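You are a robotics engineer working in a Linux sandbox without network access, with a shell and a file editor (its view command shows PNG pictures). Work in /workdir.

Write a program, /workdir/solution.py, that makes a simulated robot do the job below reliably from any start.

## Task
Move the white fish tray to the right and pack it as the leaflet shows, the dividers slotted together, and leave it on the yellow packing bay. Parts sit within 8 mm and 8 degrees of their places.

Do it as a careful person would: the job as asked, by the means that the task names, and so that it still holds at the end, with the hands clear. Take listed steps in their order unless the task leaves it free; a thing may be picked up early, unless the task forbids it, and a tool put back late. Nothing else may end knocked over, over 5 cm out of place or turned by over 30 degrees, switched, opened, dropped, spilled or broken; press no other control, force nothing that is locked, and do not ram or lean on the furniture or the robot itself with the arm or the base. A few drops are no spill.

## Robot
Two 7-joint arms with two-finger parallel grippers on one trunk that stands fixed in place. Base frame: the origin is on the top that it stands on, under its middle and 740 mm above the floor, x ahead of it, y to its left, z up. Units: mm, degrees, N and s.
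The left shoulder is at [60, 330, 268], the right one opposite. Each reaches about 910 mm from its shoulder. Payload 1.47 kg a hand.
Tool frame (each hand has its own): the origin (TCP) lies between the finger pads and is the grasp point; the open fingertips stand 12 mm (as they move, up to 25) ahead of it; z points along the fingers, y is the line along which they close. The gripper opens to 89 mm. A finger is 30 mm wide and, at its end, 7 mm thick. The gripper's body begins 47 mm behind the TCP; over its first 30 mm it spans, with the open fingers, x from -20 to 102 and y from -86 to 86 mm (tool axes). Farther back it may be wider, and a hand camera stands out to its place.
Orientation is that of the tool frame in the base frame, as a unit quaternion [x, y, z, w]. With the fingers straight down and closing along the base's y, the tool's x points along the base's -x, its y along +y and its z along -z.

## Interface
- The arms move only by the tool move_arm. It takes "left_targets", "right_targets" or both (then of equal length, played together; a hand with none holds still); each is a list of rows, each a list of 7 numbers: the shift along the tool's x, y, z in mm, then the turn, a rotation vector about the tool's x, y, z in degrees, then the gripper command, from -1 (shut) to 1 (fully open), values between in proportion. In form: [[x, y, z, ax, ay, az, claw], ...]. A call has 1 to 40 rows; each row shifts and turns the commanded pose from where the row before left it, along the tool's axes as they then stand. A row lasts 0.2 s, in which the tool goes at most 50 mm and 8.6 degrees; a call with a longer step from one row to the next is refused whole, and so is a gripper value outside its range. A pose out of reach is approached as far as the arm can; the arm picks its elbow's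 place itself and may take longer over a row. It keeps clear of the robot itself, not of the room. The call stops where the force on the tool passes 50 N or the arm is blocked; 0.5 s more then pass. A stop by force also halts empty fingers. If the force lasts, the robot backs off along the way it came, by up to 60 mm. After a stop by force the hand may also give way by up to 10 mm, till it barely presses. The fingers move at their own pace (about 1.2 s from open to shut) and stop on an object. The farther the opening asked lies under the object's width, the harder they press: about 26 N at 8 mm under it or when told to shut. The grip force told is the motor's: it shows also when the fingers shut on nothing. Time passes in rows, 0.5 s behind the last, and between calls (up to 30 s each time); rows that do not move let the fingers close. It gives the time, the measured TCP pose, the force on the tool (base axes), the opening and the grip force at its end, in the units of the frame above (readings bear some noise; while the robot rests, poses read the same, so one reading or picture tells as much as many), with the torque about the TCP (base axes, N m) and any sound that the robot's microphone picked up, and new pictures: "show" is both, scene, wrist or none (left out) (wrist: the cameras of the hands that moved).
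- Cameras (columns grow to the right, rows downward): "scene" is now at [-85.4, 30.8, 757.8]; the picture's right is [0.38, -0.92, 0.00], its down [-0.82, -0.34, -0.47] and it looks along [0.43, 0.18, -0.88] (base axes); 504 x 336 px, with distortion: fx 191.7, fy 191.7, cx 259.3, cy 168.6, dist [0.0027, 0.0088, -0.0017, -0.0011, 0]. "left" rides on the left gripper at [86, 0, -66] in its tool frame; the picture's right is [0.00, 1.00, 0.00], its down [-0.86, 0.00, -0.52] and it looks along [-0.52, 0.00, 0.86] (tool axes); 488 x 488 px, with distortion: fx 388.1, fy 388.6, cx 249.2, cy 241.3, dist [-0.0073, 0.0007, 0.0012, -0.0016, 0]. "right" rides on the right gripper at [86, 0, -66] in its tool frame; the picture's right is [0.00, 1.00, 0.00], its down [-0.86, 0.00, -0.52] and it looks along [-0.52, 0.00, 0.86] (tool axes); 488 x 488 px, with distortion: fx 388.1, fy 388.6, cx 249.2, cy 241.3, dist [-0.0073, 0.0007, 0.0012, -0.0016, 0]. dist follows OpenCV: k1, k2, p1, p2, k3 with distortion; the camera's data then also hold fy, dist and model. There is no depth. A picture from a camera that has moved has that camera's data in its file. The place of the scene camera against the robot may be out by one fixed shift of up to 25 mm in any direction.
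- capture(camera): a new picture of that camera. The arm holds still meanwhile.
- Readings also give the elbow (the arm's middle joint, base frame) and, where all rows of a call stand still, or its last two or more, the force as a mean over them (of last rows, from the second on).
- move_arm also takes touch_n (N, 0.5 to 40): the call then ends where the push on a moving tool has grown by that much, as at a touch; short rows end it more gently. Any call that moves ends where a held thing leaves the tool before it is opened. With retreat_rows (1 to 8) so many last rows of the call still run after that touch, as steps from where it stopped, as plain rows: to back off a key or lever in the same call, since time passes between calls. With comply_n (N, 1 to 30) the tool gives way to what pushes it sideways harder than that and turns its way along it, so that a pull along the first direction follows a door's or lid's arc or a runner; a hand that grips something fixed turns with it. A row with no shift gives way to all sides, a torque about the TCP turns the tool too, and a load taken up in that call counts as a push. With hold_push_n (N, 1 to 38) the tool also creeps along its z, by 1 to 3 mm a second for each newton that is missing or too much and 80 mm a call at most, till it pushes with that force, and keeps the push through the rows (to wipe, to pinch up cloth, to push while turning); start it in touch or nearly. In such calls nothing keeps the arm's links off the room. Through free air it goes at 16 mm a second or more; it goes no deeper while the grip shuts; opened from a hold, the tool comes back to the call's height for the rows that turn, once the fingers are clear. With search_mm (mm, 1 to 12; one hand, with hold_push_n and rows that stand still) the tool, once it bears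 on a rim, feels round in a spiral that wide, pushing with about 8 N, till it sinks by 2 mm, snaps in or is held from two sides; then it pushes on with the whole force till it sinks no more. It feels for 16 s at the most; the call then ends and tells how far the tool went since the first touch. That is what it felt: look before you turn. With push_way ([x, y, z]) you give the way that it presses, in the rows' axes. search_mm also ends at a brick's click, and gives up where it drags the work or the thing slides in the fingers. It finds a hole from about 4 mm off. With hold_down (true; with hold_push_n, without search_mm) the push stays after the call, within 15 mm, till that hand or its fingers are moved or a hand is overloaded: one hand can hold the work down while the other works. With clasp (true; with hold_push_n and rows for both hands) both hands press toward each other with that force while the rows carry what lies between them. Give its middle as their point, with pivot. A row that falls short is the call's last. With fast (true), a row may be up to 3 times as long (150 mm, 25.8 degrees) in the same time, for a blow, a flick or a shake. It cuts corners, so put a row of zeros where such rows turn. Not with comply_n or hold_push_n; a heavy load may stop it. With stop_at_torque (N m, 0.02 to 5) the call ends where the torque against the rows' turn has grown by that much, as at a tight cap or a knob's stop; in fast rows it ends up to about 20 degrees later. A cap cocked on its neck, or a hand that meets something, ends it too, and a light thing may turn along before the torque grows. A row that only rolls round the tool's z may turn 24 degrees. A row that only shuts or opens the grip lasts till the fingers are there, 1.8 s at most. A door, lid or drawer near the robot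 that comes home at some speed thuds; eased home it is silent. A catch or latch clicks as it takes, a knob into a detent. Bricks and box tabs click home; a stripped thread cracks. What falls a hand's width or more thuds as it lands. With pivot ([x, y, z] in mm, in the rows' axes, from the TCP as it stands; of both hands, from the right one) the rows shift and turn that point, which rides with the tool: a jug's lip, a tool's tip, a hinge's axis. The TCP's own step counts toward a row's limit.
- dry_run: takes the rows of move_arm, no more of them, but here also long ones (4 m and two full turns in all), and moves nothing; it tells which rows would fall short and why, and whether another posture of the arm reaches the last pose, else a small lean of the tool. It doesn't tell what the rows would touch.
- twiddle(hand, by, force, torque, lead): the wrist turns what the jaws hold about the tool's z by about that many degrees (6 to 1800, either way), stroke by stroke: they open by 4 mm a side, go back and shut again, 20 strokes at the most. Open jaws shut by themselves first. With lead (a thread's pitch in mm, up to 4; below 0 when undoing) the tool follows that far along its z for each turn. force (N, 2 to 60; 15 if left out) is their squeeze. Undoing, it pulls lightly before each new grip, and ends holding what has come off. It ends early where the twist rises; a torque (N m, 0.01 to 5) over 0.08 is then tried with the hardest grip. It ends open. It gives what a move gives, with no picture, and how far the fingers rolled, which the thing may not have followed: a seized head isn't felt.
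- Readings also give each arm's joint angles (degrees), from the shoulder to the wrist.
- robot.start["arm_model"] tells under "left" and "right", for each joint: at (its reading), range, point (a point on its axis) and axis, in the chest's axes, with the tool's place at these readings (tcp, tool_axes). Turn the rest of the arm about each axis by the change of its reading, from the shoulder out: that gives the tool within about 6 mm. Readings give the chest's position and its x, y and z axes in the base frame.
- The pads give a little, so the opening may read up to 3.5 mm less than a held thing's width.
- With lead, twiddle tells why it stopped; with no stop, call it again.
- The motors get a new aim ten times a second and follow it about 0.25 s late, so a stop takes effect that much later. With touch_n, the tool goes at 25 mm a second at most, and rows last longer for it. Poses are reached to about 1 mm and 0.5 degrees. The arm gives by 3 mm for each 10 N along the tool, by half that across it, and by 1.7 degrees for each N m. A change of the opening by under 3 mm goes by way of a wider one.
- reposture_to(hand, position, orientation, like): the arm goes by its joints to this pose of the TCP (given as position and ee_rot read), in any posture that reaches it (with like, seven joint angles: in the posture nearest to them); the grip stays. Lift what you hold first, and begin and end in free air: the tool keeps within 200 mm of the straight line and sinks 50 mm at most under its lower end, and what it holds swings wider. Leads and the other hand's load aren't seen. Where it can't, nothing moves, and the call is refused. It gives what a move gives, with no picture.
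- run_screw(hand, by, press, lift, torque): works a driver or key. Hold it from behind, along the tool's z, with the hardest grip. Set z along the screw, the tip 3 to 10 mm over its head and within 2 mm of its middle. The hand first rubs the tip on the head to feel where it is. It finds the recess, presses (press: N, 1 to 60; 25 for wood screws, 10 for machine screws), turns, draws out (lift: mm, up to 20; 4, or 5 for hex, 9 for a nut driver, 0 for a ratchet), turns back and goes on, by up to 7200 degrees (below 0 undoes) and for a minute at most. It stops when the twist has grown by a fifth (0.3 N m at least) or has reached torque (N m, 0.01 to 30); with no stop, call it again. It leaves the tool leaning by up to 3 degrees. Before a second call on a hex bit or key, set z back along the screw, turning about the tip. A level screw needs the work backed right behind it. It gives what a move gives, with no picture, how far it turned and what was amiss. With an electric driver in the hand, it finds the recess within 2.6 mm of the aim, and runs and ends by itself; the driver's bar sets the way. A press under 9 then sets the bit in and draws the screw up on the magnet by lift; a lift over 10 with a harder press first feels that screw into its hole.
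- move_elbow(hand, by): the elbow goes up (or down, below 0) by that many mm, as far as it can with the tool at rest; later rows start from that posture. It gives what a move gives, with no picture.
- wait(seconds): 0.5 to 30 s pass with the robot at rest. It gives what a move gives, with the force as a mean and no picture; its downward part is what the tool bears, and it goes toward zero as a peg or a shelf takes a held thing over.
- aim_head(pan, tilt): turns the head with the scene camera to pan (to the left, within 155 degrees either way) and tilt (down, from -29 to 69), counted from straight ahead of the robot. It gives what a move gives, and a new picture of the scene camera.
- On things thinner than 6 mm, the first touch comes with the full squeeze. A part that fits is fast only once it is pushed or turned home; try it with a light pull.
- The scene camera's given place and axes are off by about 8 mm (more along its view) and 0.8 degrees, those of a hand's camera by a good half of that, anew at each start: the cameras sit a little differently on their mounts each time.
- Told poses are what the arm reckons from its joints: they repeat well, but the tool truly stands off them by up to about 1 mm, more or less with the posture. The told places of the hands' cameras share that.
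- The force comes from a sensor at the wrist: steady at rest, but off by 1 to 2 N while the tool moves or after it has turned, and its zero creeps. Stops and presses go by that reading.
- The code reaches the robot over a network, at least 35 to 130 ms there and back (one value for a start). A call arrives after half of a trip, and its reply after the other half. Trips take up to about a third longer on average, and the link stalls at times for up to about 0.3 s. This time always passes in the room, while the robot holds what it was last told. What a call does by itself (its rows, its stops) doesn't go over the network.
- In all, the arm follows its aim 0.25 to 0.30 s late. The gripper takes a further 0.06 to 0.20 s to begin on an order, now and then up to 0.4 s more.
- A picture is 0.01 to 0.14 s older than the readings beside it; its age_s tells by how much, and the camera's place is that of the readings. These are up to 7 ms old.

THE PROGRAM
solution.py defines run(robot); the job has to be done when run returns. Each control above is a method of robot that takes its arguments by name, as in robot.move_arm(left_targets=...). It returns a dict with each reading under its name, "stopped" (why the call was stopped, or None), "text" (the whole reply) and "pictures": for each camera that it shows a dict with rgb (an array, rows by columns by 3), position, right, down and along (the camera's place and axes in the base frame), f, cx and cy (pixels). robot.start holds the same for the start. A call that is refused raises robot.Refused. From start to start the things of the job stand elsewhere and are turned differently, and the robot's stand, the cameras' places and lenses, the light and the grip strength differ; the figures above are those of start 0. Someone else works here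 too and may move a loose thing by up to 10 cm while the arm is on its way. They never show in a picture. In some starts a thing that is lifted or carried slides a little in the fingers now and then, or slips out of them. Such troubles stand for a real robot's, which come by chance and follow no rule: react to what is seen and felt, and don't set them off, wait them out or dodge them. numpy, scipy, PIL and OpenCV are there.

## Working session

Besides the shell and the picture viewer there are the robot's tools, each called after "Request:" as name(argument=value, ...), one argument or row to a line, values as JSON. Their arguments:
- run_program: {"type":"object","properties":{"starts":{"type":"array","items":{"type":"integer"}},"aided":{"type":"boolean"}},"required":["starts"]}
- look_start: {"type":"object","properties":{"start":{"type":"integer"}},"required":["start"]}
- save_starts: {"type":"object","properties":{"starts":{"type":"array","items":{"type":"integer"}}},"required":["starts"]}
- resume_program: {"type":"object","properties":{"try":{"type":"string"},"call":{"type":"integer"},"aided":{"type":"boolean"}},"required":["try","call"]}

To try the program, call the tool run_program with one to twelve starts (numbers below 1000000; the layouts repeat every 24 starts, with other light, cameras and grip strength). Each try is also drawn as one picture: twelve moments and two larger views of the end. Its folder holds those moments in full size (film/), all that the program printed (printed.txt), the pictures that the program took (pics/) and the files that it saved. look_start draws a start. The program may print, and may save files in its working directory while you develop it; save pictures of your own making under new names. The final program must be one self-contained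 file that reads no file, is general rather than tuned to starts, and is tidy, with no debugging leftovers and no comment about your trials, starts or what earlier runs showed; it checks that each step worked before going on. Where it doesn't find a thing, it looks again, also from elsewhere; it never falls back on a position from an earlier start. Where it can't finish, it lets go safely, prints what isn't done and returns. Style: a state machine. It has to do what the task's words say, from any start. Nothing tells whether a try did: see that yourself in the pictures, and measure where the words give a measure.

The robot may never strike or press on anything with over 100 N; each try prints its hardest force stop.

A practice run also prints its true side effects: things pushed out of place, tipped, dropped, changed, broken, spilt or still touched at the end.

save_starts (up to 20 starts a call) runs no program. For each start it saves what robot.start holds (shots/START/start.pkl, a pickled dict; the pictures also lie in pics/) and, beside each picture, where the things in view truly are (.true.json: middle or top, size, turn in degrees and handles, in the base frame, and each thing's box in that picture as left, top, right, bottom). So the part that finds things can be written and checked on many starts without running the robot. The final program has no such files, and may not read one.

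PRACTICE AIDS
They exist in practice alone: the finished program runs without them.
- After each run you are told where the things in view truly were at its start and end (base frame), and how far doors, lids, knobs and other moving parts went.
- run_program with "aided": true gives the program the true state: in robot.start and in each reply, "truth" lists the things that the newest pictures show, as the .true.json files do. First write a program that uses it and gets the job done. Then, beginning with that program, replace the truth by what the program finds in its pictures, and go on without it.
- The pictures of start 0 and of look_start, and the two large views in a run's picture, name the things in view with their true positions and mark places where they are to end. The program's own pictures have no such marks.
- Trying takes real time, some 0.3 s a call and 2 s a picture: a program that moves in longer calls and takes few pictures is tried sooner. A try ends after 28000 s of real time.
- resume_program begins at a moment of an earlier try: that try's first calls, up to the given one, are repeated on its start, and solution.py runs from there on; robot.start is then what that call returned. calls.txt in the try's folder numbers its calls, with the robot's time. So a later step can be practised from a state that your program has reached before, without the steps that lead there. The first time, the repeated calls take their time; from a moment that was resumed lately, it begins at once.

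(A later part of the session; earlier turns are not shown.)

```bash
cd /workdir && cat mk.sh lg.sh && wc -l src/*.py && cat src/a_vision.py
```

```text
#!/bin/sh
cd /workdir; if [ "$1" = final ]; then cat src/a_vision.py src/b_arm.py src/c_job.py > solution.py; else cat src/a_vision.py src/b_arm.py src/c_job.py src/z_dev.py $1 > solution.py; fi; python3 -m py_compile solution.py
#!/bin/sh
sed 's/stopped in row [0-9]* ([a-z]* hand): //; s/the force on the tool changed by as much as was asked.*/touch/; s/  */ /g; s/\[ /[/g; s/ \]/]/g; s/-0\.\([] ]\)/0\1/g; s/\.\([] ]\)/\1/g'"; s/{'touch_n': \([0-9.]*\)}/t\1/" /workdir/runs/$1/log.txt
  293 src/a_vision.py
  103 src/b_arm.py
  362 src/c_job.py
   57 src/z_dev.py
  815 total
"""Slide the fish tray onto the packing bay and pack it as the leaflet shows.

Units are mm, degrees and N. Things are found by fitting their outlines to colour edges.
"""
import itertools
import math

import cv2
import numpy as np
from scipy.optimize import least_squares
from scipy.spatial.transform import Rotation

UP = np.array([0.0, 0.0, 1.0])


# ---------------------------------------------------------------- geometry

class Pose:
    """A rigid frame: origin p and axes R."""

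    def __init__(self, p=(0, 0, 0), R=np.eye(3)):
        self.p, self.R = np.array(p, float), np.array(R, float)

    def __matmul__(self, other):
        return Pose(self(other.p), self.R @ other.R)

    def __call__(self, points):
        return np.asarray(points, float) @ self.R.T + self.p

    def __add__(self, shift):
        return Pose(self.p + shift, self.R)

    def inverse(self):
        return Pose(-self.p @ self.R, self.R.T)

    def nudged(self, step):
        """This frame after a shift and a rotation vector in its own axes."""
        return self @ Pose(step[:3], cv2.Rodrigues(np.radians(np.array(step[3:], float)))[0])

    def step_to(self, other):
        step = self.inverse() @ other
        return np.r_[step.p, Rotation.from_matrix(step.R).as_rotvec(degrees=True)]

    def at_height(self, z):
        return Pose([*self.p[:2], z], self.R)

    @property
    def yaw(self):
        return math.degrees(math.atan2(self.R[1, 0], self.R[0, 0]))


def place(x=0.0, y=0.0, z=0.0, yaw=0.0, pitch=0.0, roll=0.0):
    """An upright frame; pitch raises its +x end, roll raises its +y side."""
    return Pose((x, y, z), Rotation.from_euler("ZXY", [yaw, roll, -pitch], degrees=True).as_matrix())


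def ring(length, width, z, radius=0.0):
    """Points round a level rectangle with rounded corners."""
    arc = np.radians(np.linspace(0, 90, 5 if radius else 1))
    return [(sx * (length / 2 - radius + radius * math.cos(a)), sy * (width / 2 - radius + radius * math.sin(a)), z)
            for sx in (-1, 1) for sy in (-1, 1) for a in arc]


def tip_reach(opening):
    """How far the fingertips stand ahead of the TCP."""
    return math.sqrt(55 ** 2 - (opening / 2 - 9) ** 2) - 30


# ---------------------------------------------------------------- things

class Kind:
    """A kind of thing. Its frame lies under its middle, x along its length.

    outlines: (colour, corners of a convex solid, 1 if the colour is inside it or -1 if around it).
    levels: heights at which its footprint shows the first outline's colour.
    """

    def __init__(self, name, size, levels, *outlines):
        self.name, self.size, self.levels = name, size, levels
        self.outlines = [(colour, np.array(points, float), side) for colour, points, side in outlines]


TAPE = 14.3
FILLET = ring(92.6, 52, 5.7, 10) + ring(91.6, 51.7, 26.4, 9.5) + ring(86.5, 46, 30, 7)
BRICK = ring(98, 53.4, 5, 5.5) + ring(97.2, 53.4, 19.5, 5.5) + ring(90.6, 48.5, 24, 4)
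LABEL = ring(29.8, 29.8, 30)
BAY = Kind("packing bay", (444, 320, 0), [0],
           ("yellow", ring(444, 320, 0), 1), ("yellow", ring(444 - 2 * TAPE, 320 - 2 * TAPE, 0), -1))
TRAY = Kind("fish tray", (400, 275, 110), [100],
            ("white", ring(400, 274, 7, 27) + ring(400.5, 275, 100, 27) + ring(380.5, 252, 110, 34), 1))
LONG = Kind("long divider", (344, 4, 70), [25, 64], ("green", ring(344, 4, 0) + ring(344, 4, 70), 1))
SHORT = Kind("short divider", (219, 4, 70), [25, 64], ("yellow", ring(219, 4, 0) + ring(219, 4, 70), 1))
ICE = Kind("ice pack", (98, 54, 24), [20], ("blue", BRICK, 1))
PACKED_ICE = Kind("ice pack", (98, 54, 24), [20], ("any blue", BRICK, 1))
SALMON = Kind("salmon portion", (94, 52, 30), [24], ("orange", FILLET, 1), ("black", LABEL, 1))
COD = Kind("cod portion", (94, 52, 30), [24], ("cream", FILLET, 1), ("green", LABEL, 1))


# ---------------------------------------------------------------- vision

TABLE_CHROMA = np.array([-0.235, 0.265])
HAND_CAMERA = Pose((86, 0, 66), np.array([[0, -1, 0], [-0.856, 0, 0.517], [-0.517, 0, -0.856]]).T)
MOUNT_PLAY = (3, 3, 4, 0.4, 0.4, 0.4)
ON_LEVEL = (50, 50, 0, 0, 0, 30)


def sample(image, pixels):
    pixels = pixels.astype(np.float32)
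    return cv2.remap(image, pixels[..., 0], pixels[..., 1], cv2.INTER_LINEAR)


class Camera:
    """What is learnt about a camera: how it sits on its mount, and its colour cast."""

    def __init__(self):
        self.mount = np.zeros(6)
        self.cast = None


class Picture:
    def __init__(self, data, camera, opening=None):
        self.data, self.camera = data, camera
        axes = np.column_stack([data["right"], data["down"], data["along"]])
        self.told = Pose(data["position"], Rotation.from_matrix(axes).as_matrix())
        self.rgb = cv2.GaussianBlur(np.asarray(data["rgb"], np.float32), (0, 0), 0.7)
        logs = np.log(self.rgb + 4)
        chroma = logs[..., ::2] - logs[..., 1:2]
        table = np.linalg.norm(chroma - TABLE_CHROMA, axis=2) < 0.25
        table &= self.rgb[..., 1] < 130
        if camera.cast is None and table.mean() > 0.08:
            camera.cast = np.median(chroma[table], axis=0) - TABLE_CHROMA
        self.chroma = chroma if camera.cast is None else chroma - camera.cast
        self.masks = {}
        self.clear = np.zeros(self.rgb.shape[:2], np.float32)
        self.clear[3:-3, 3:-3] = 1
        if opening is not None:
            self.hide_fingers(opening)

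    def hide_fingers(self, opening):
        hand = self.told @ HAND_CAMERA.inverse()
        for side in (-1, 1):
            finger = [(x, side * (opening / 2 + y), z - tip_reach(opening))
                      for x in (-17, 17) for y, z in ((-1, -1), (9, -1), (16, 8), (-1, 50), (36, 50))]
            cv2.fillConvexPoly(self.clear, cv2.convexHull(self.project(hand(finger)).astype(np.int32)), 0)

    def ignore_tape(self, bay):
        """Takes the bay's tape out of the yellow mask, so that it cannot pass for a divider."""
        length, width = BAY.size[0] - TAPE, BAY.size[1] - TAPE
        rims = [self.project(bay(ring(length + grow, width + grow, 0)))[[0, 1, 3, 2]] for grow in (TAPE + 6, -TAPE - 6)]
        cv2.fillPoly(self.mask("yellow"), np.round(rims).astype(np.int32), 0)
        return self

    def project(self, points, mount=None):
        eye = self.told.nudged(self.camera.mount if mount is None else mount)
        ahead = (points - eye.p) @ eye.R
        x, y = np.moveaxis(np.clip(ahead[..., :2] / np.maximum(ahead[..., 2:], 1), -50, 50), -1, 0)
        k1, k2, p1, p2, k3 = self.data.get("dist", np.zeros(5))
        rr = x * x + y * y
        bent = rr < 3
        swell = rr * (k1 + rr * (k2 + rr * k3))
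        u = x + bent * (x * swell + 2 * p1 * x * y + p2 * (rr + 2 * x * x))
        v = y + bent * (y * swell + 2 * p2 * x * y + p1 * (rr + 2 * y * y))
        return np.stack([self.data["f"] * u + self.data["cx"],
                         self.data.get("fy", self.data["f"]) * v + self.data["cy"]], -1)

    def mask(self, colour):
        if colour not in self.masks:
            red, blue = self.chroma[..., 0], self.chroma[..., 1]
            light = self.rgb.max(axis=2)
            glare = self.rgb.min(axis=2) > 235
            mask = {
                "yellow": lambda: (blue < -0.5) & (red > -0.15) & (red < 0.36) & (light > 45),
                "green": lambda: (red < -0.27) & (blue < -0.08) & (light > 25),
                "orange": lambda: (red > 0.3) & (red + 0.55 * blue > 0.08) & (light > 50),
                "blue": lambda: (red < -0.42) & (blue > 0.05) & (light > 40) | (red < -0.2) & (blue > 0.1) & (light > 180),
                "any blue": lambda: (blue - red > 0.3) & (blue > 0.08),
                "black": lambda: (abs(red) < 0.25) & (abs(blue) < 0.25) & (light < 150),
                "white": lambda: (abs(red) < 0.12) & (abs(blue) < 0.13) & (light > 70) | glare,
                "cream": lambda: (abs(red - 0.06) < 0.13) & (abs(blue + 0.14) < 0.2) & (light > 85) | glare,
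            }[colour]().astype(np.uint8)
            if colour == "orange":
                mask = cv2.morphologyEx(mask, cv2.MORPH_CLOSE, np.ones((5, 5), np.uint8))
                cv2.drawContours(mask, cv2.findContours(mask, cv2.RETR_EXTERNAL, cv2.CHAIN_APPROX_SIMPLE)[0], -1, 1, -1)
            self.masks[colour] = mask.astype(np.float32)
        return self.masks[colour]


class Edges:
    """Points along one outline of a thing, matched with the colour edges of one picture."""

    def __init__(self, picture, outline, pose, reach):
        colour, corners, side = outline
        pixels = picture.project(pose(corners))
        hull = cv2.convexHull(pixels.astype(np.float32), returnPoints=False)[:, 0]
        points, normals = [], []
        for a, b in zip(hull, np.roll(hull, -1)):
            run = pixels[b] - pixels[a]
            length = np.linalg.norm(run) + 1e-6
            count = int(np.clip(max(length / 4, min(length, 24 / len(hull))), 1, 80))
            points.append(corners[a] + np.outer((np.arange(count) + 0.5) / count, corners[b] - corners[a]))
            normals.append(np.tile(side * np.array([run[1], -run[0]]) / length, (count, 1)))
        points, normals = np.vstack(points), np.vstack(normals)
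        expected = picture.project(pose(points))
        offsets = np.arange(-reach - 2, reach + 2.1, 0.5)
        lines = expected[:, None] + offsets[:, None] * normals[:, None]
        shades = 100 * picture.chroma if colour == "any blue" else picture.rgb
        shades, inside, clear = (sample(image, lines) for image in (shades, picture.mask(colour), picture.clear))
        slope = np.linalg.norm(shades[:, 4:-2] - shades[:, 2:-4], axis=2)
        before, here, after = slope[:, :-2], slope[:, 1:-1], slope[:, 2:]
        merit = here * (here >= before) * (here > after) * (here > 4)
        merit *= (inside[:, :-8] - inside[:, 8:] > 0.4) * (clear[:, 4:-4] > 0.99)
        best = np.arange(len(points)), np.argmax(merit / (1 + (offsets[4:-4] / reach) ** 2), axis=1)
        peak = 0.25 * (after - before)[best] / np.maximum((2 * here - before - after)[best], 1e-6)
        found = merit[best] > 0
        self.picture, self.points, self.normals = picture, points[found], normals[found]
        self.pixels = (expected + (offsets[4:-4][best[1]] + peak)[:, None] * normals)[found]
        self.total, self.in_view = len(points), int((clear[:, len(offsets) // 2] > 0.99).sum())

    def misses(self, pose, mount=None):
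        return np.sum((self.picture.project(pose(self.points), mount) - self.pixels) * self.normals, axis=1)


class Sighting:
    """A thing as it is believed to lie. freedom: how far each of its six coordinates may be off."""

    def __init__(self, kind, pose, freedom=ON_LEVEL):
        self.kind, self.pose, self.freedom = kind, pose, np.array(freedom, float)
        self.match = self.in_view = 0.0


def fit(sightings, pictures, reaches=(14, 8, 4, 2), cameras=()):
    """Refines the sightings, and the mounts of the given cameras, till outlines and edges agree."""
    guesses = [s.pose for s in sightings]
    scales = np.array([s.freedom for s in sightings] + [MOUNT_PLAY for _ in cameras])
    free = scales > 0

    def unpack(x):
        steps = np.zeros(scales.shape)
        steps[free] = x * scales[free]
        return [g.nudged(step) for g, step in zip(guesses, steps)], dict(zip(cameras, steps[len(guesses):]))

    def residuals(x):
        poses, mounts = unpack(x)
        misses = np.concatenate([e.misses(pose, mounts.get(e.picture.camera))
                                 for pose, group in zip(poses, edges) for e in group]) / (reach / 4)
        return np.r_[np.sign(misses) * np.sqrt(np.log1p(misses ** 2)), x]

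    x = np.zeros(free.sum())
    for reach in reaches:
        edges = [[Edges(picture, outline, s.pose, reach) for outline in s.kind.outlines for picture in pictures]
                 for s in sightings]
        x = least_squares(residuals, x, method="lm", xtol=1e-4, ftol=1e-4, x_scale=1.0).x
        poses, mounts = unpack(x)
        for s, pose in zip(sightings, poses):
            s.pose = pose
        for camera, mount in mounts.items():
            camera.mount = mount
    for s, group in zip(sightings, edges):
        counts = np.array([((abs(e.misses(s.pose)) < 0.75 * reach).sum(), e.in_view, e.total) for e in group])
        hits, in_view, total = counts.reshape(-1, len(pictures), 3).sum(axis=1).T
        s.match, s.in_view = np.mean(hits / np.maximum(in_view, 8)), in_view.sum() / total.sum()
    return sightings[0]


def footprint(kind, yaw, cell):
    """A kernel that answers 1 to the kind's footprint, standing clear, in a view from above."""
    length, width = kind.size[0], max(kind.size[1], 1.5 * cell)
    half = math.ceil((math.hypot(length, width) / 2 + 25) / cell)
    grid = np.mgrid[-half:half + 1, -half:half + 1].T.swapaxes(0, 1) * cell @ place(yaw=yaw).R[:2, :2]
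    outside = np.max(abs(grid) - [length / 2, width / 2], axis=2)
    body, around = outside < 0, (outside > 7) & (outside < 19)
    if kind is BAY:
        body, around = body & (outside > -TAPE), around | (abs(outside + TAPE + 13) < 6)
    return (body / body.sum() - around / around.sum()).astype(np.float32)


def search(kind, picture, area, yaws, count=1, base=0.0, cell=4.0):
    """The likeliest rough poses of a kind within area = (x from, x to, y from, y to)."""
    border = kind.size[0] / 2 + 40
    xs, ys = (np.arange(low - border, high + border, cell) for low, high in (area[:2], area[2:]))
    ground = np.stack(np.meshgrid(xs, ys, [base], indexing="ij"), -1)[:, :, 0]
    mask = picture.mask(kind.outlines[0][0]) * picture.clear
    above = np.min([sample(mask, picture.project(ground + level * UP)) for level in kind.levels], axis=0)
    answers = np.array([cv2.filter2D(above, -1, footprint(kind, yaw, cell), borderType=cv2.BORDER_CONSTANT)
                        for yaw in yaws])
    best = answers.max(axis=0) * np.all((ground[..., :2] >= area[::2]) & (ground[..., :2] <= area[1::2]), axis=2)
    poses = []
    while len(poses) < count and best.max() > 0.12:
        i, j = np.unravel_index(best.argmax(), best.shape)
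        poses.append(place(*ground[i, j], yaws[answers[:, i, j].argmax()]))
        near = abs(poses[-1].inverse()(ground)[..., :2]) < 0.7 * np.array(kind.size[:2]) + 15
        best[near.all(axis=2)] = 0
    return poses
```

```bash
cd /workdir && cat src/b_arm.py src/c_job.py src/z_dev.py
```

```text
# ---------------------------------------------------------------- arms

FLIP = np.array([1.0, -1.0, -1.0])
FULL_OPENING = 88.9


class Setback(Exception):
    """A step did not work out."""


def viewpoint(target, distance, yaw=0.0, pitch=20.0, roll=0.0):
    """The hand pose from which its camera looks at the target."""
    hand = place(yaw=yaw, pitch=pitch, roll=roll)
    return hand + (np.asarray(target, float) - (hand @ HAND_CAMERA)(distance * UP))


class Arm:
    """One arm. Its hand frame is the tool frame turned over: x toward the camera, z up the wrist."""

    def __init__(self, robot, side):
        self.robot, self.side = robot, side
        self.camera = Camera()
        self.asked_opening = FULL_OPENING
        self.read(robot.start)

    def read(self, reply):
        axes = Rotation.from_quat(reply[self.side + "_ee_rot"]).as_matrix()
        self.pose = Pose(reply[self.side + "_position"], axes * FLIP)
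        self.opening = reply[self.side + "_gripper_width"]
        self.squeeze = reply[self.side + "_grip_force"]
        return reply.get("stopped")

    def play(self, steps, **options):
        claw = min(1.0, 2 * self.asked_opening / FULL_OPENING - 1)
        rows = [[*map(float, step * np.tile(FLIP, 2)), float(claw)] for step in steps]
        for first in range(0, len(rows), 40):
            stopped = self.read(self.robot.move_arm(**{self.side + "_targets": rows[first:first + 40]}, **options))
            if stopped:
                return stopped
        return None

    def steps(self, goals, stride, swing):
        poses = [self.pose]
        for goal in goals:
            start = poses[-1]
            whole = start.step_to(goal)
            count = max(1, math.ceil(np.linalg.norm(whole[:3]) / stride), math.ceil(np.linalg.norm(whole[3:]) / swing))
            poses += [start.nudged(whole * i / count) for i in range(1, count + 1)]
        return [a.step_to(b) for a, b in zip(poses, poses[1:])]

    def is_at(self, goal, distance, angle):
        rest = self.pose.step_to(goal)
        return np.linalg.norm(rest[:3]) < distance and np.linalg.norm(rest[3:]) < angle

    def move(self, *goals, stride=35.0, swing=7.0, exact=False):
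        """Goes through free air by way of the goals."""
        stopped = self.play(self.steps(goals, stride, swing))
        for _ in range(2):
            if stopped or self.is_at(goals[-1], *((1, 0.6) if exact else (5, 2))):
                break
            stopped = self.play(self.steps(goals[-1:], stride, swing))
        if stopped:
            raise Setback(stopped)
        if not self.is_at(goals[-1], *((2.5, 1.5) if exact else (25, 6))):
            raise Setback(f"the {self.side} arm does not reach its goal")

    def feel(self, *goals, stride=3.0, swing=2.0, force=4.0):
        """Goes gently by way of the goals; False if the hand meets something on the way."""
        for goal in goals:
            touched = None
            while stopped := self.play(self.steps([goal], stride, swing), touch_n=force):
                if "as was asked" not in stopped:
                    raise Setback(stopped)
                if touched is not None and np.linalg.norm(self.pose.p - goal.p) > touched - 1.5:
                    return False
                touched, stride = np.linalg.norm(self.pose.p - goal.p), min(stride, 1.5)
        return True

    def rise(self, height):
        if self.pose.p[2] < height:
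            self.move(self.pose.at_height(height), stride=20)

    def unwind(self, goal):
        """Goes to the goal by the joints, ending with the elbow up and the forearm untwisted."""
        sign = -1 if self.side == "left" else 1
        bearing = math.degrees(math.atan2(goal.p[1] + sign * SHOULDER[1], goal.p[0] - SHOULDER[0]))
        try:
            self.read(self.robot.reposture_to(
                hand=self.side, position=goal.p.tolist(), orientation=Rotation.from_matrix(goal.R * FLIP).as_quat().tolist(),
                like=[sign * bearing, -15, 0, 120, 0, 75, sign * (bearing - goal.yaw)]))
        except self.robot.Refused:
            self.move(goal)

    def grip(self, opening):
        self.asked_opening = opening
        stopped = self.play([np.zeros(6)] * 2)
        if stopped:
            raise Setback(stopped)

    def look(self):
        return Picture(self.robot.capture(camera=self.side)["pictures"][self.side], self.camera, self.opening)


# ---------------------------------------------------------------- the job

SHOULDER = np.array([60.0, 330.0])
FOOT_RADIUS = 82.0
FLOOR, RIM = 21.0, 110.0
SLOT, CELL_X, CELL_Y = 58.4, 116.7, 56.5
LEAFLET = [
    (LONG, place(0, 0, FLOOR)),
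    (SHORT, place(SLOT, 0, FLOOR, 90)), (SHORT, place(-SLOT, 0, FLOOR, 90)),
    (ICE, place(0, -CELL_Y, FLOOR)), (ICE, place(0, CELL_Y, FLOOR)),
    (SALMON, place(CELL_X, -CELL_Y, FLOOR)), (SALMON, place(-CELL_X, CELL_Y, FLOOR)),
    (COD, place(CELL_X, CELL_Y, FLOOR)), (COD, place(-CELL_X, -CELL_Y, FLOOR)),
]
DIVIDERS = (LONG, SHORT)
IN_TRAY = {ICE: PACKED_ICE}
TRAY_GRIP = place(0, -125, 88)
WALL = 24.0
KNUCKLE_ROOM = 52.0
KNUCKLE_HEIGHT = 72.0
TABLE = (60, 640, -450, 900)
CLEAR_HEIGHT = 200.0
STANDING = (50, 50, 3, 0, 0, 30)


def facing(pose, yaw=0.0):
    """Of a thing's two equal poses, end for end, the one nearer to the yaw."""
    return pose if math.cos(math.radians(pose.yaw - yaw)) >= 0 else pose @ place(yaw=180)


def around(point, reach):
    return point[0] - reach, point[0] + reach, point[1] - reach, point[1] + reach


def agree(a, b, distance, angle):
    step = a.step_to(b)
    return np.linalg.norm(step[:3]) < distance and np.linalg.norm(step[3:]) < angle


def find(kind, picture, area, count=1, least=0.5):
    """Sightings of things of a kind that stand upright on the table, the clearest first."""
    thin = kind in DIVIDERS
    yaws = np.arange(-90, 90, 2 if thin or kind is BAY else 6)
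    found = []
    for pose in search(kind, picture, area, yaws, count):
        seen = fit([Sighting(kind, pose + 3 * UP, STANDING) if thin else Sighting(kind, pose)], [picture])
        if seen.match > least and seen.in_view > 0.35:
            found.append(seen)
    return sorted(found, key=lambda seen: -seen.match)


class Job:
    """The state machine: each state is a method that returns the next one."""

    def __init__(self, robot):
        self.robot = robot
        self.left, self.right = Arm(robot, "left"), Arm(robot, "right")
        self.bay = self.tray = None
        self.leeway = 0.0
        self.watching = False
        self.step = 0
        self.placed = {}
        self.part = self.held = None
        self.tries = {}

    def run(self):
        state = self.prepare
        while state:
            try:
                state = state()
            except (Setback, self.robot.Refused) as trouble:
                print(f"{state.__name__}: {trouble}")
                state = self.recover if self.may_try("recover", 8) else None

    def may_try(self, what, limit):
        self.tries[what] = self.tries.get(what, 0) + 1
        return self.tries[what] <= limit

    @property
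    def kind(self):
        return LEAFLET[self.step][0]

    @property
    def seat(self):
        return LEAFLET[self.step][1]

    @property
    def berth(self):
        """Where the tray belongs: as near the bay's middle as the left arm's foot allows."""
        overlap = SHOULDER[0] + FOOT_RADIUS + TRAY.size[0] / 2 - self.bay.p[0]
        return self.bay + (max(overlap, 0), -self.leeway, 0)

    # ---- states

    def prepare(self):
        self.left.rise(400)
        self.right.rise(330)
        self.left.unwind(place(400, 560, 380, pitch=10))
        self.right.unwind(place(380, -300, 330))
        return self.find_bay

    def find_bay(self):
        """Finds the bay, and from several views of its tape how the left camera sits."""
        for y in (250, 400, 100):
            self.left.move(viewpoint((340, y, 0), 520))
            pictures = [self.left.look()]
            rough = search(BAY, pictures[0], around((340, y), 200), np.arange(-20, 21, 2))
            if not rough:
                continue
            middle, corner = rough[0].p, rough[0]((190, 110, 0))
            for view in (viewpoint(middle, 400, 85, 0), viewpoint(corner, 290, 60, 10),
                         viewpoint(corner, 290, -40, 10), viewpoint(middle, 400, -85, 0)):
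                self.left.move(view)
                pictures.append(self.left.look())
            bay = fit([Sighting(BAY, rough[0])], pictures, (20, 12, 6, 3, 2), [self.left.camera])
            if bay.match > 0.3:
                self.bay = bay.pose
                for seen in find(LONG, pictures[0], around(self.bay.p, 260)):
                    self.make_room(seen.pose)
                return self.inspect
        raise Setback("the packing bay is not to be seen")

    def inspect(self):
        """Looks at the tray and what is in it, and picks the next thing to do."""
        picture = self.locate_tray()
        if not agree(self.tray, self.berth, 9, 3):
            return self.move_tray if self.may_try("tray", 6) else self.finish
        side_view = self.watch()
        fit([Sighting(TRAY, self.tray, np.zeros(6))], [side_view], cameras=[self.right.camera])
        self.placed = {}
        for self.step, (kind, seat) in enumerate(LEAFLET):
            if kind in DIVIDERS:
                seen = fit([Sighting(kind, self.tray @ seat, (1, 3, 3, 2, 1, 2))], [picture, side_view], (8, 4, 2))
            else:
                seen = fit([Sighting(IN_TRAY.get(kind, kind), self.tray @ seat, (8, 8, 0, 0, 0, 8))], [picture])
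            if self.leeway and kind not in DIVIDERS:
                self.leeway = 0.0
                return self.inspect
            if seen.match < 0.25:
                return self.find_part if self.may_try(self.step, 4) else self.finish
            self.placed[self.step] = seen.pose
        return self.finish

    def move_tray(self):
        """Slides the tray along the table by its wall, pinched lightly since the foam is brittle."""
        self.watching = False
        self.right.asked_opening = 50
        self.left.move(viewpoint(self.tray.p + (0, 30, 0), 540, 60, 15))
        for _ in range(4):
            aimed = self.tray
            self.right.move((aimed @ TRAY_GRIP).at_height(CLEAR_HEIGHT), (aimed @ TRAY_GRIP).at_height(RIM + 35), exact=True)
            self.track_tray(self.left.look())
            if agree(aimed, self.tray, 4, 2):
                break
        if not self.right.feel(self.tray @ TRAY_GRIP):
            raise Setback("the fingers met the tray's rim")
        self.track_tray(self.left.look())
        if not self.right.is_at(self.tray @ TRAY_GRIP, 6, 3):
            raise Setback("the tray has moved")
        self.right.grip(WALL + 6)
        self.right.grip(WALL - 2)
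        short = self.berth + (8, -15, 0)
        squared = short + (0, 0.8 * (self.tray.p[1] - short.p[1]), 0)
        self.right.move(squared @ TRAY_GRIP, stride=10, swing=2)
        self.left.move(viewpoint(self.berth.p, 540, 60, 15))
        self.right.move(short @ TRAY_GRIP, stride=12, swing=2)
        for _ in range(3):
            self.tray = (self.right.pose @ TRAY_GRIP.inverse())
            self.tray = place(*self.tray.p[:2], 0, self.tray.yaw)
            self.track_tray(self.left.look())
            if agree(self.tray, self.berth, 1.2, 0.5):
                break
            self.right.feel(self.berth @ self.tray.inverse() @ self.right.pose, swing=0.5)
        self.right.grip(50)
        self.right.rise(CLEAR_HEIGHT)
        self.watch()
        return self.inspect

    def find_part(self):
        """Looks over the table for the part that the leaflet shows next."""
        kind = self.kind
        first = (20, 190) if kind in DIVIDERS else (10, 390)
        for number, offset in enumerate([first, (90, 390), (20, 270), (-60, 420), (20, 520)]):
            target = self.bay((*offset, 0))
            view = viewpoint(target, 480, pitch=26)
            if number:
                self.left.move(view)
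            else:
                self.left.unwind(view)
            found = find(kind, self.left.look().ignore_tape(self.bay), around(target, 300), 4)
            found = [s for s in found if np.any(abs(self.tray.inverse()(s.pose.p)[:2]) > (200, 137))]
            found = [s for s in found if s.match * s.in_view > 0.65 * max(t.match * t.in_view for t in found)]
            if found:
                handy = self.tray((2 * self.seat.p[0] * (kind not in DIVIDERS), 0, 0))
                self.part = facing(min(found, key=lambda s: np.linalg.norm(s.pose.p - handy)).pose)
                return self.pick
        raise Setback(f"no {kind.name} is to be seen")

    def pick(self):
        kind, arm = self.kind, self.left
        arm.asked_opening = kind.size[1] + 14
        for _ in range(4):
            aimed = self.part
            arm.move(self.grasp().at_height(CLEAR_HEIGHT + 40), self.grasp() + (100 if kind in DIVIDERS else 70) * UP)
            picture = arm.look()
            seen = fit([Sighting(kind, aimed, (1, 5, 2, 0, 0, 2) if kind in DIVIDERS else ON_LEVEL)], [picture])
            if seen.match < 0.5:
                return self.recover
            self.part = seen.pose
            if agree(aimed, self.part, 6, 4):
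                break
        grasp = self.grasp()
        arm.move(grasp + 35 * UP, stride=20, exact=True)
        if not arm.feel(grasp):
            raise Setback(f"the fingers met something beside the {kind.name}")
        arm.grip(max(kind.size[1] - 7, 0))
        if not -3 < arm.opening - kind.size[1] < 4:
            raise Setback(f"the fingers missed the {kind.name}")
        self.held = arm.pose.inverse() @ self.part
        self.held.p[1] = 0
        arm.move(arm.pose + 25 * UP, stride=8)
        arm.move(self.part.at_height(RIM + 20) @ self.held.inverse(), stride=20)
        return self.slot_in if kind in DIVIDERS else self.lay_in

    def slot_in(self):
        """Lowers a divider past the rim askew, where its ends have room, then squares it and seats it."""
        arm = self.left
        askew = place(yaw=10 if self.kind is LONG else -15)
        self.carry(self.tray @ place(z=RIM + 15, yaw=20))
        side_view = self.watch()
        self.track_tray(side_view)
        seen = fit([Sighting(self.kind, arm.pose @ self.held, (5, 0.5, 5, 0.2, 3, 0.2))], [side_view])
        if seen.match < 0.4:
            raise Setback(f"the {self.kind.name} is not in the hand as it should be")
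        slid = (arm.pose @ self.held).step_to(seen.pose)
        self.held = self.held.nudged(slid * (1, 0, 1, 0, 1, 0))
        seat = self.tray @ self.seat
        self.carry(seat.at_height(RIM + 20) @ askew, seat.at_height(RIM + 6) @ askew, exact=True)
        way = [seat.at_height(RIM - 9) @ askew, seat.at_height(RIM - 9)]
        if not arm.feel(*(pose @ self.held.inverse() for pose in way), stride=1.5, swing=1):
            raise Setback(f"the {self.kind.name} met the rim")
        self.carry(way[-1], exact=True)
        arm.feel(seat.at_height(FLOOR - 4) @ self.held.inverse(), stride=2, force=5)
        if (arm.pose @ self.held).p[2] > FLOOR + 3:
            raise Setback(f"the {self.kind.name} does not go home")
        self.let_go(20)
        return self.inspect

    def lay_in(self):
        """Lowers a pack as far into its cell as the knuckles allow, leaning away from the wall."""
        arm = self.left
        lean = place(roll=math.copysign(4, self.seat.p[1]))
        self.carry((self.tray @ self.seat).at_height(RIM + 20) @ lean)
        self.track_tray(self.watch())
        seen = fit([Sighting(IN_TRAY.get(self.kind, self.kind), arm.pose @ self.held, (5, 1, 5, 1, 5, 1))], [arm.look()], (30, 16, 8, 4))
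        if seen.match < 0.3:
            raise Setback(f"the {self.kind.name} is not in the hand as it should be")
        slid = (arm.pose @ self.held).step_to(seen.pose)
        self.held = self.held.nudged(slid * (1, 0, 1, 0, 1, 0))
        seat = self.tray @ self.seat @ lean
        self.carry(seat.at_height(RIM + 20), seat.at_height(RIM + 8), exact=True)
        lowest = (seat @ self.held.inverse()).at_height(KNUCKLE_HEIGHT + 3 * (self.seat.p[0] < 0))
        if not arm.feel(lowest):
            if arm.pose.p[2] > lowest.p[2] + 8:
                raise Setback(f"the {self.kind.name} does not go into its cell")
            arm.move(arm.pose + 3 * UP)
        self.let_go(5)
        return self.inspect

    def put_back(self):
        """Sets the part down where it came from, to grip it afresh."""
        grasp = self.grasp()
        self.left.move(grasp.at_height(CLEAR_HEIGHT + 10), stride=22, exact=True)
        self.left.feel(grasp)
        self.let_go(12)
        return self.inspect

    def recover(self):
        if self.held is not None:
            self.left.grip(self.left.asked_opening)
            if self.left.opening > self.kind.size[1] - 2.5:
                self.left.rise(CLEAR_HEIGHT)
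                if not self.may_try(("placing", self.step, self.tries[self.step]), 1):
                    return self.put_back
                return self.slot_in if self.kind in DIVIDERS else self.lay_in
        self.held = None
        for arm in (self.left, self.right):
            if arm.pose.p[2] < CLEAR_HEIGHT:
                arm.grip(arm.opening + 8)
                arm.rise(CLEAR_HEIGHT)
        if not self.watching:
            self.right.move(place(380, -300, 330))
        return self.inspect if self.bay else self.find_bay

    def finish(self):
        for step, (kind, _) in enumerate(LEAFLET):
            if step not in self.placed:
                print(f"Not done: {kind.name}")
        return None

    # ---- shared moves and looks

    def make_room(self, divider):
        """Keeps the tray aside for now if the knuckles would not pass between it and the divider."""
        gap = self.bay.inverse()(divider.p)[1] - TRAY.size[1] / 2
        self.leeway = max(self.leeway, min(KNUCKLE_ROOM - gap, KNUCKLE_ROOM))

    def locate_tray(self):
        """Finds the tray with the left camera and returns the picture that shows it."""
        self.left.asked_opening = FULL_OPENING
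        spots = [self.berth.p + (0, y, 0) for y in (-220, 0, -380)]
        for spot in ([self.tray.p] if self.tray else []) + spots:
            self.left.move(viewpoint(spot, 520, pitch=22))
            picture = self.left.look()
            try:
                self.track_tray(picture)
                return picture
            except Setback:
                continue
        raise Setback("the tray is not to be seen")

    def track_tray(self, picture):
        found = [fit([Sighting(TRAY, self.tray)], [picture])] if self.tray else []
        if not found or found[0].match < 0.6:
            found += find(TRAY, picture, (150, 520, -300, 420), least=0.4)
        best = max(found, key=lambda seen: seen.match, default=None)
        if not best or best.match < 0.4 or best.in_view < 0.6:
            raise Setback("the tray is not where it was")
        self.tray = facing(best.pose)

    def watch(self):
        """A picture of the tray from the side, by the right hand's camera."""
        if not self.watching:
            self.right.asked_opening = FULL_OPENING
            self.right.move(viewpoint(self.berth.p + 90 * UP, 480, -62, -22))
            self.watching = True
        return self.right.look()

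    def grasp(self):
        """The hand's pose for gripping the part."""
        width, height = self.kind.size[1:]
        along, depth, pitch = 0.0, 15.0, 0.0
        if self.kind in DIVIDERS:
            along, depth = 23.0 * (self.kind is SHORT), 20.0
        elif self.seat.p[0] < 0:
            pitch = -15.0
        return self.part @ place(along, 0, height - depth + 7, pitch=pitch) @ place(z=tip_reach(width) - 7)

    def carry(self, *poses, exact=False):
        """Moves the held part by way of the poses."""
        self.left.move(*(pose @ self.held.inverse() for pose in poses), stride=22, swing=6, exact=exact)

    def let_go(self, by):
        self.left.grip(self.left.opening + by)
        self.held = None
        self.left.move(self.left.pose + 30 * UP, stride=8)
        self.left.rise(CLEAR_HEIGHT)


def run(robot):
    Job(robot).run()


# ================= development wrapper (not part of the final program)
import pickle, traceback, time as _time
np.set_printoptions(precision=1, suppress=True, linewidth=220)
_log = open('log.txt', 'w')
def log(*a): print(*a, file=_log, flush=True)
def _pp(p):
    y, r, q = Rotation.from_matrix(p.R).as_euler('ZXY', degrees=True); return str(np.r_[p.p, y, -q, r])
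class _Robot:
    def __init__(s, r): s.r = r; s.start = r.start; s.Refused = r.Refused; s.n = 0; s.k = 0; s.last = r.start; s.truth = None; s.state = ''; s.known = {}
    def __getattr__(s, name):
        def call(**kw):
            s.n += 1
            try: r = getattr(s.r, name)(**kw)
            except s.r.Refused as e:
                log(f'  #{s.n} {name} REFUSED', e); raise
            if name == 'capture':
                s.k += 1; s.truth = r.get('truth'); c = kw['camera']; f = f'snap{s.k:03d}_{c}_{s.state}.pkl'
                pickle.dump({'pic': r['pictures'][c], 'truth': s.truth, 'last': {k: v for k, v in s.last.items() if k != 'pictures'}}, open(f, 'wb'))
                log(f'  #{s.n} {f}')
                for t in s.truth or []:
                    if 'centre' in t:
                        v = np.r_[t['centre'], (t['yaw'] + 45) % 180 - 45, t['tilt']]; K = s.known.setdefault(t['name'], [])
                        if not any(abs(v - k).max() < 1.5 for k in K[-3:]): K.append(v); log('        TRUE', t['name'], v)
            elif name != 'dry_run':
                s.last = r; h = kw.get('hand') or ('left' if 'left_targets' in kw else 'right')
                p = Pose(r[h + '_position'], Rotation.from_quat(r[h + '_ee_rot']).as_matrix() * FLIP)
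                log(f'  #{s.n}', name[:4], h[0], len(kw.get(h + '_targets', [])), {k: v for k, v in kw.items() if k.endswith('_n')} or '', r['clock'], _pp(p), 'F', np.array(r[h + '_wrist_force']), 'w', r[h + '_gripper_width'], r[h + '_grip_force'], 'j', np.round(r[h + '_joint angles']).astype(int), ('STOP ' + r['stopped']) if r['stopped'] else '', {k: v for k, v in r.items() if 'sound' in k or 'heard' in k} or '')
            r = dict(r); r.pop('truth', None)
            return r
        return call
_fit = fit
def fit(sightings, pictures, *a, **k):
    g = [s.pose for s in sightings]; out = _fit(sightings, pictures, *a, **k)
    for s, g in zip(sightings, g):
        e = ''; c = s.pose((0, 0, s.kind.size[2] / 2))
        ts = [t for t in _R.truth or [] if s.kind.name in t['name']]
        if ts:
            t = min(ts, key=lambda t: np.linalg.norm(c - t.get('centre', t.get('top'))))
            e = 'ERR ' + str(np.r_[c - t.get('centre', t.get('top')), (s.pose.yaw - t['yaw'] + (0 if 'top' in t else 90)) % 180 - 90])
        log('      fit', s.kind.name, _pp(s.pose), 'step', g.step_to(s.pose), 'match %.2f view %.2f' % (s.match, s.in_view), e)
    for c in (a[1] if len(a) > 1 else k.get('cameras', ())): log('      mount', np.round(c.mount, 2).tolist())
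    return out
def _wrap(name):
    f = getattr(Job, name)
    def g(self):
        _R.state = name; log('STATE', name, 'step', self.step, 'cpu %.0f' % _time.process_time())
        try: return f(self)
        except Exception as e:
            log('SETBACK' if isinstance(e, Setback) else traceback.format_exc(), e); raise
    g.__name__ = name; setattr(Job, name, g)
_names = list(vars(Job))
for _n in _names[_names.index('prepare'):_names.index('finish') + 1]: _wrap(_n)
def run(robot):
    global _R
    _R = _Robot(robot); Job(_R).run()
```

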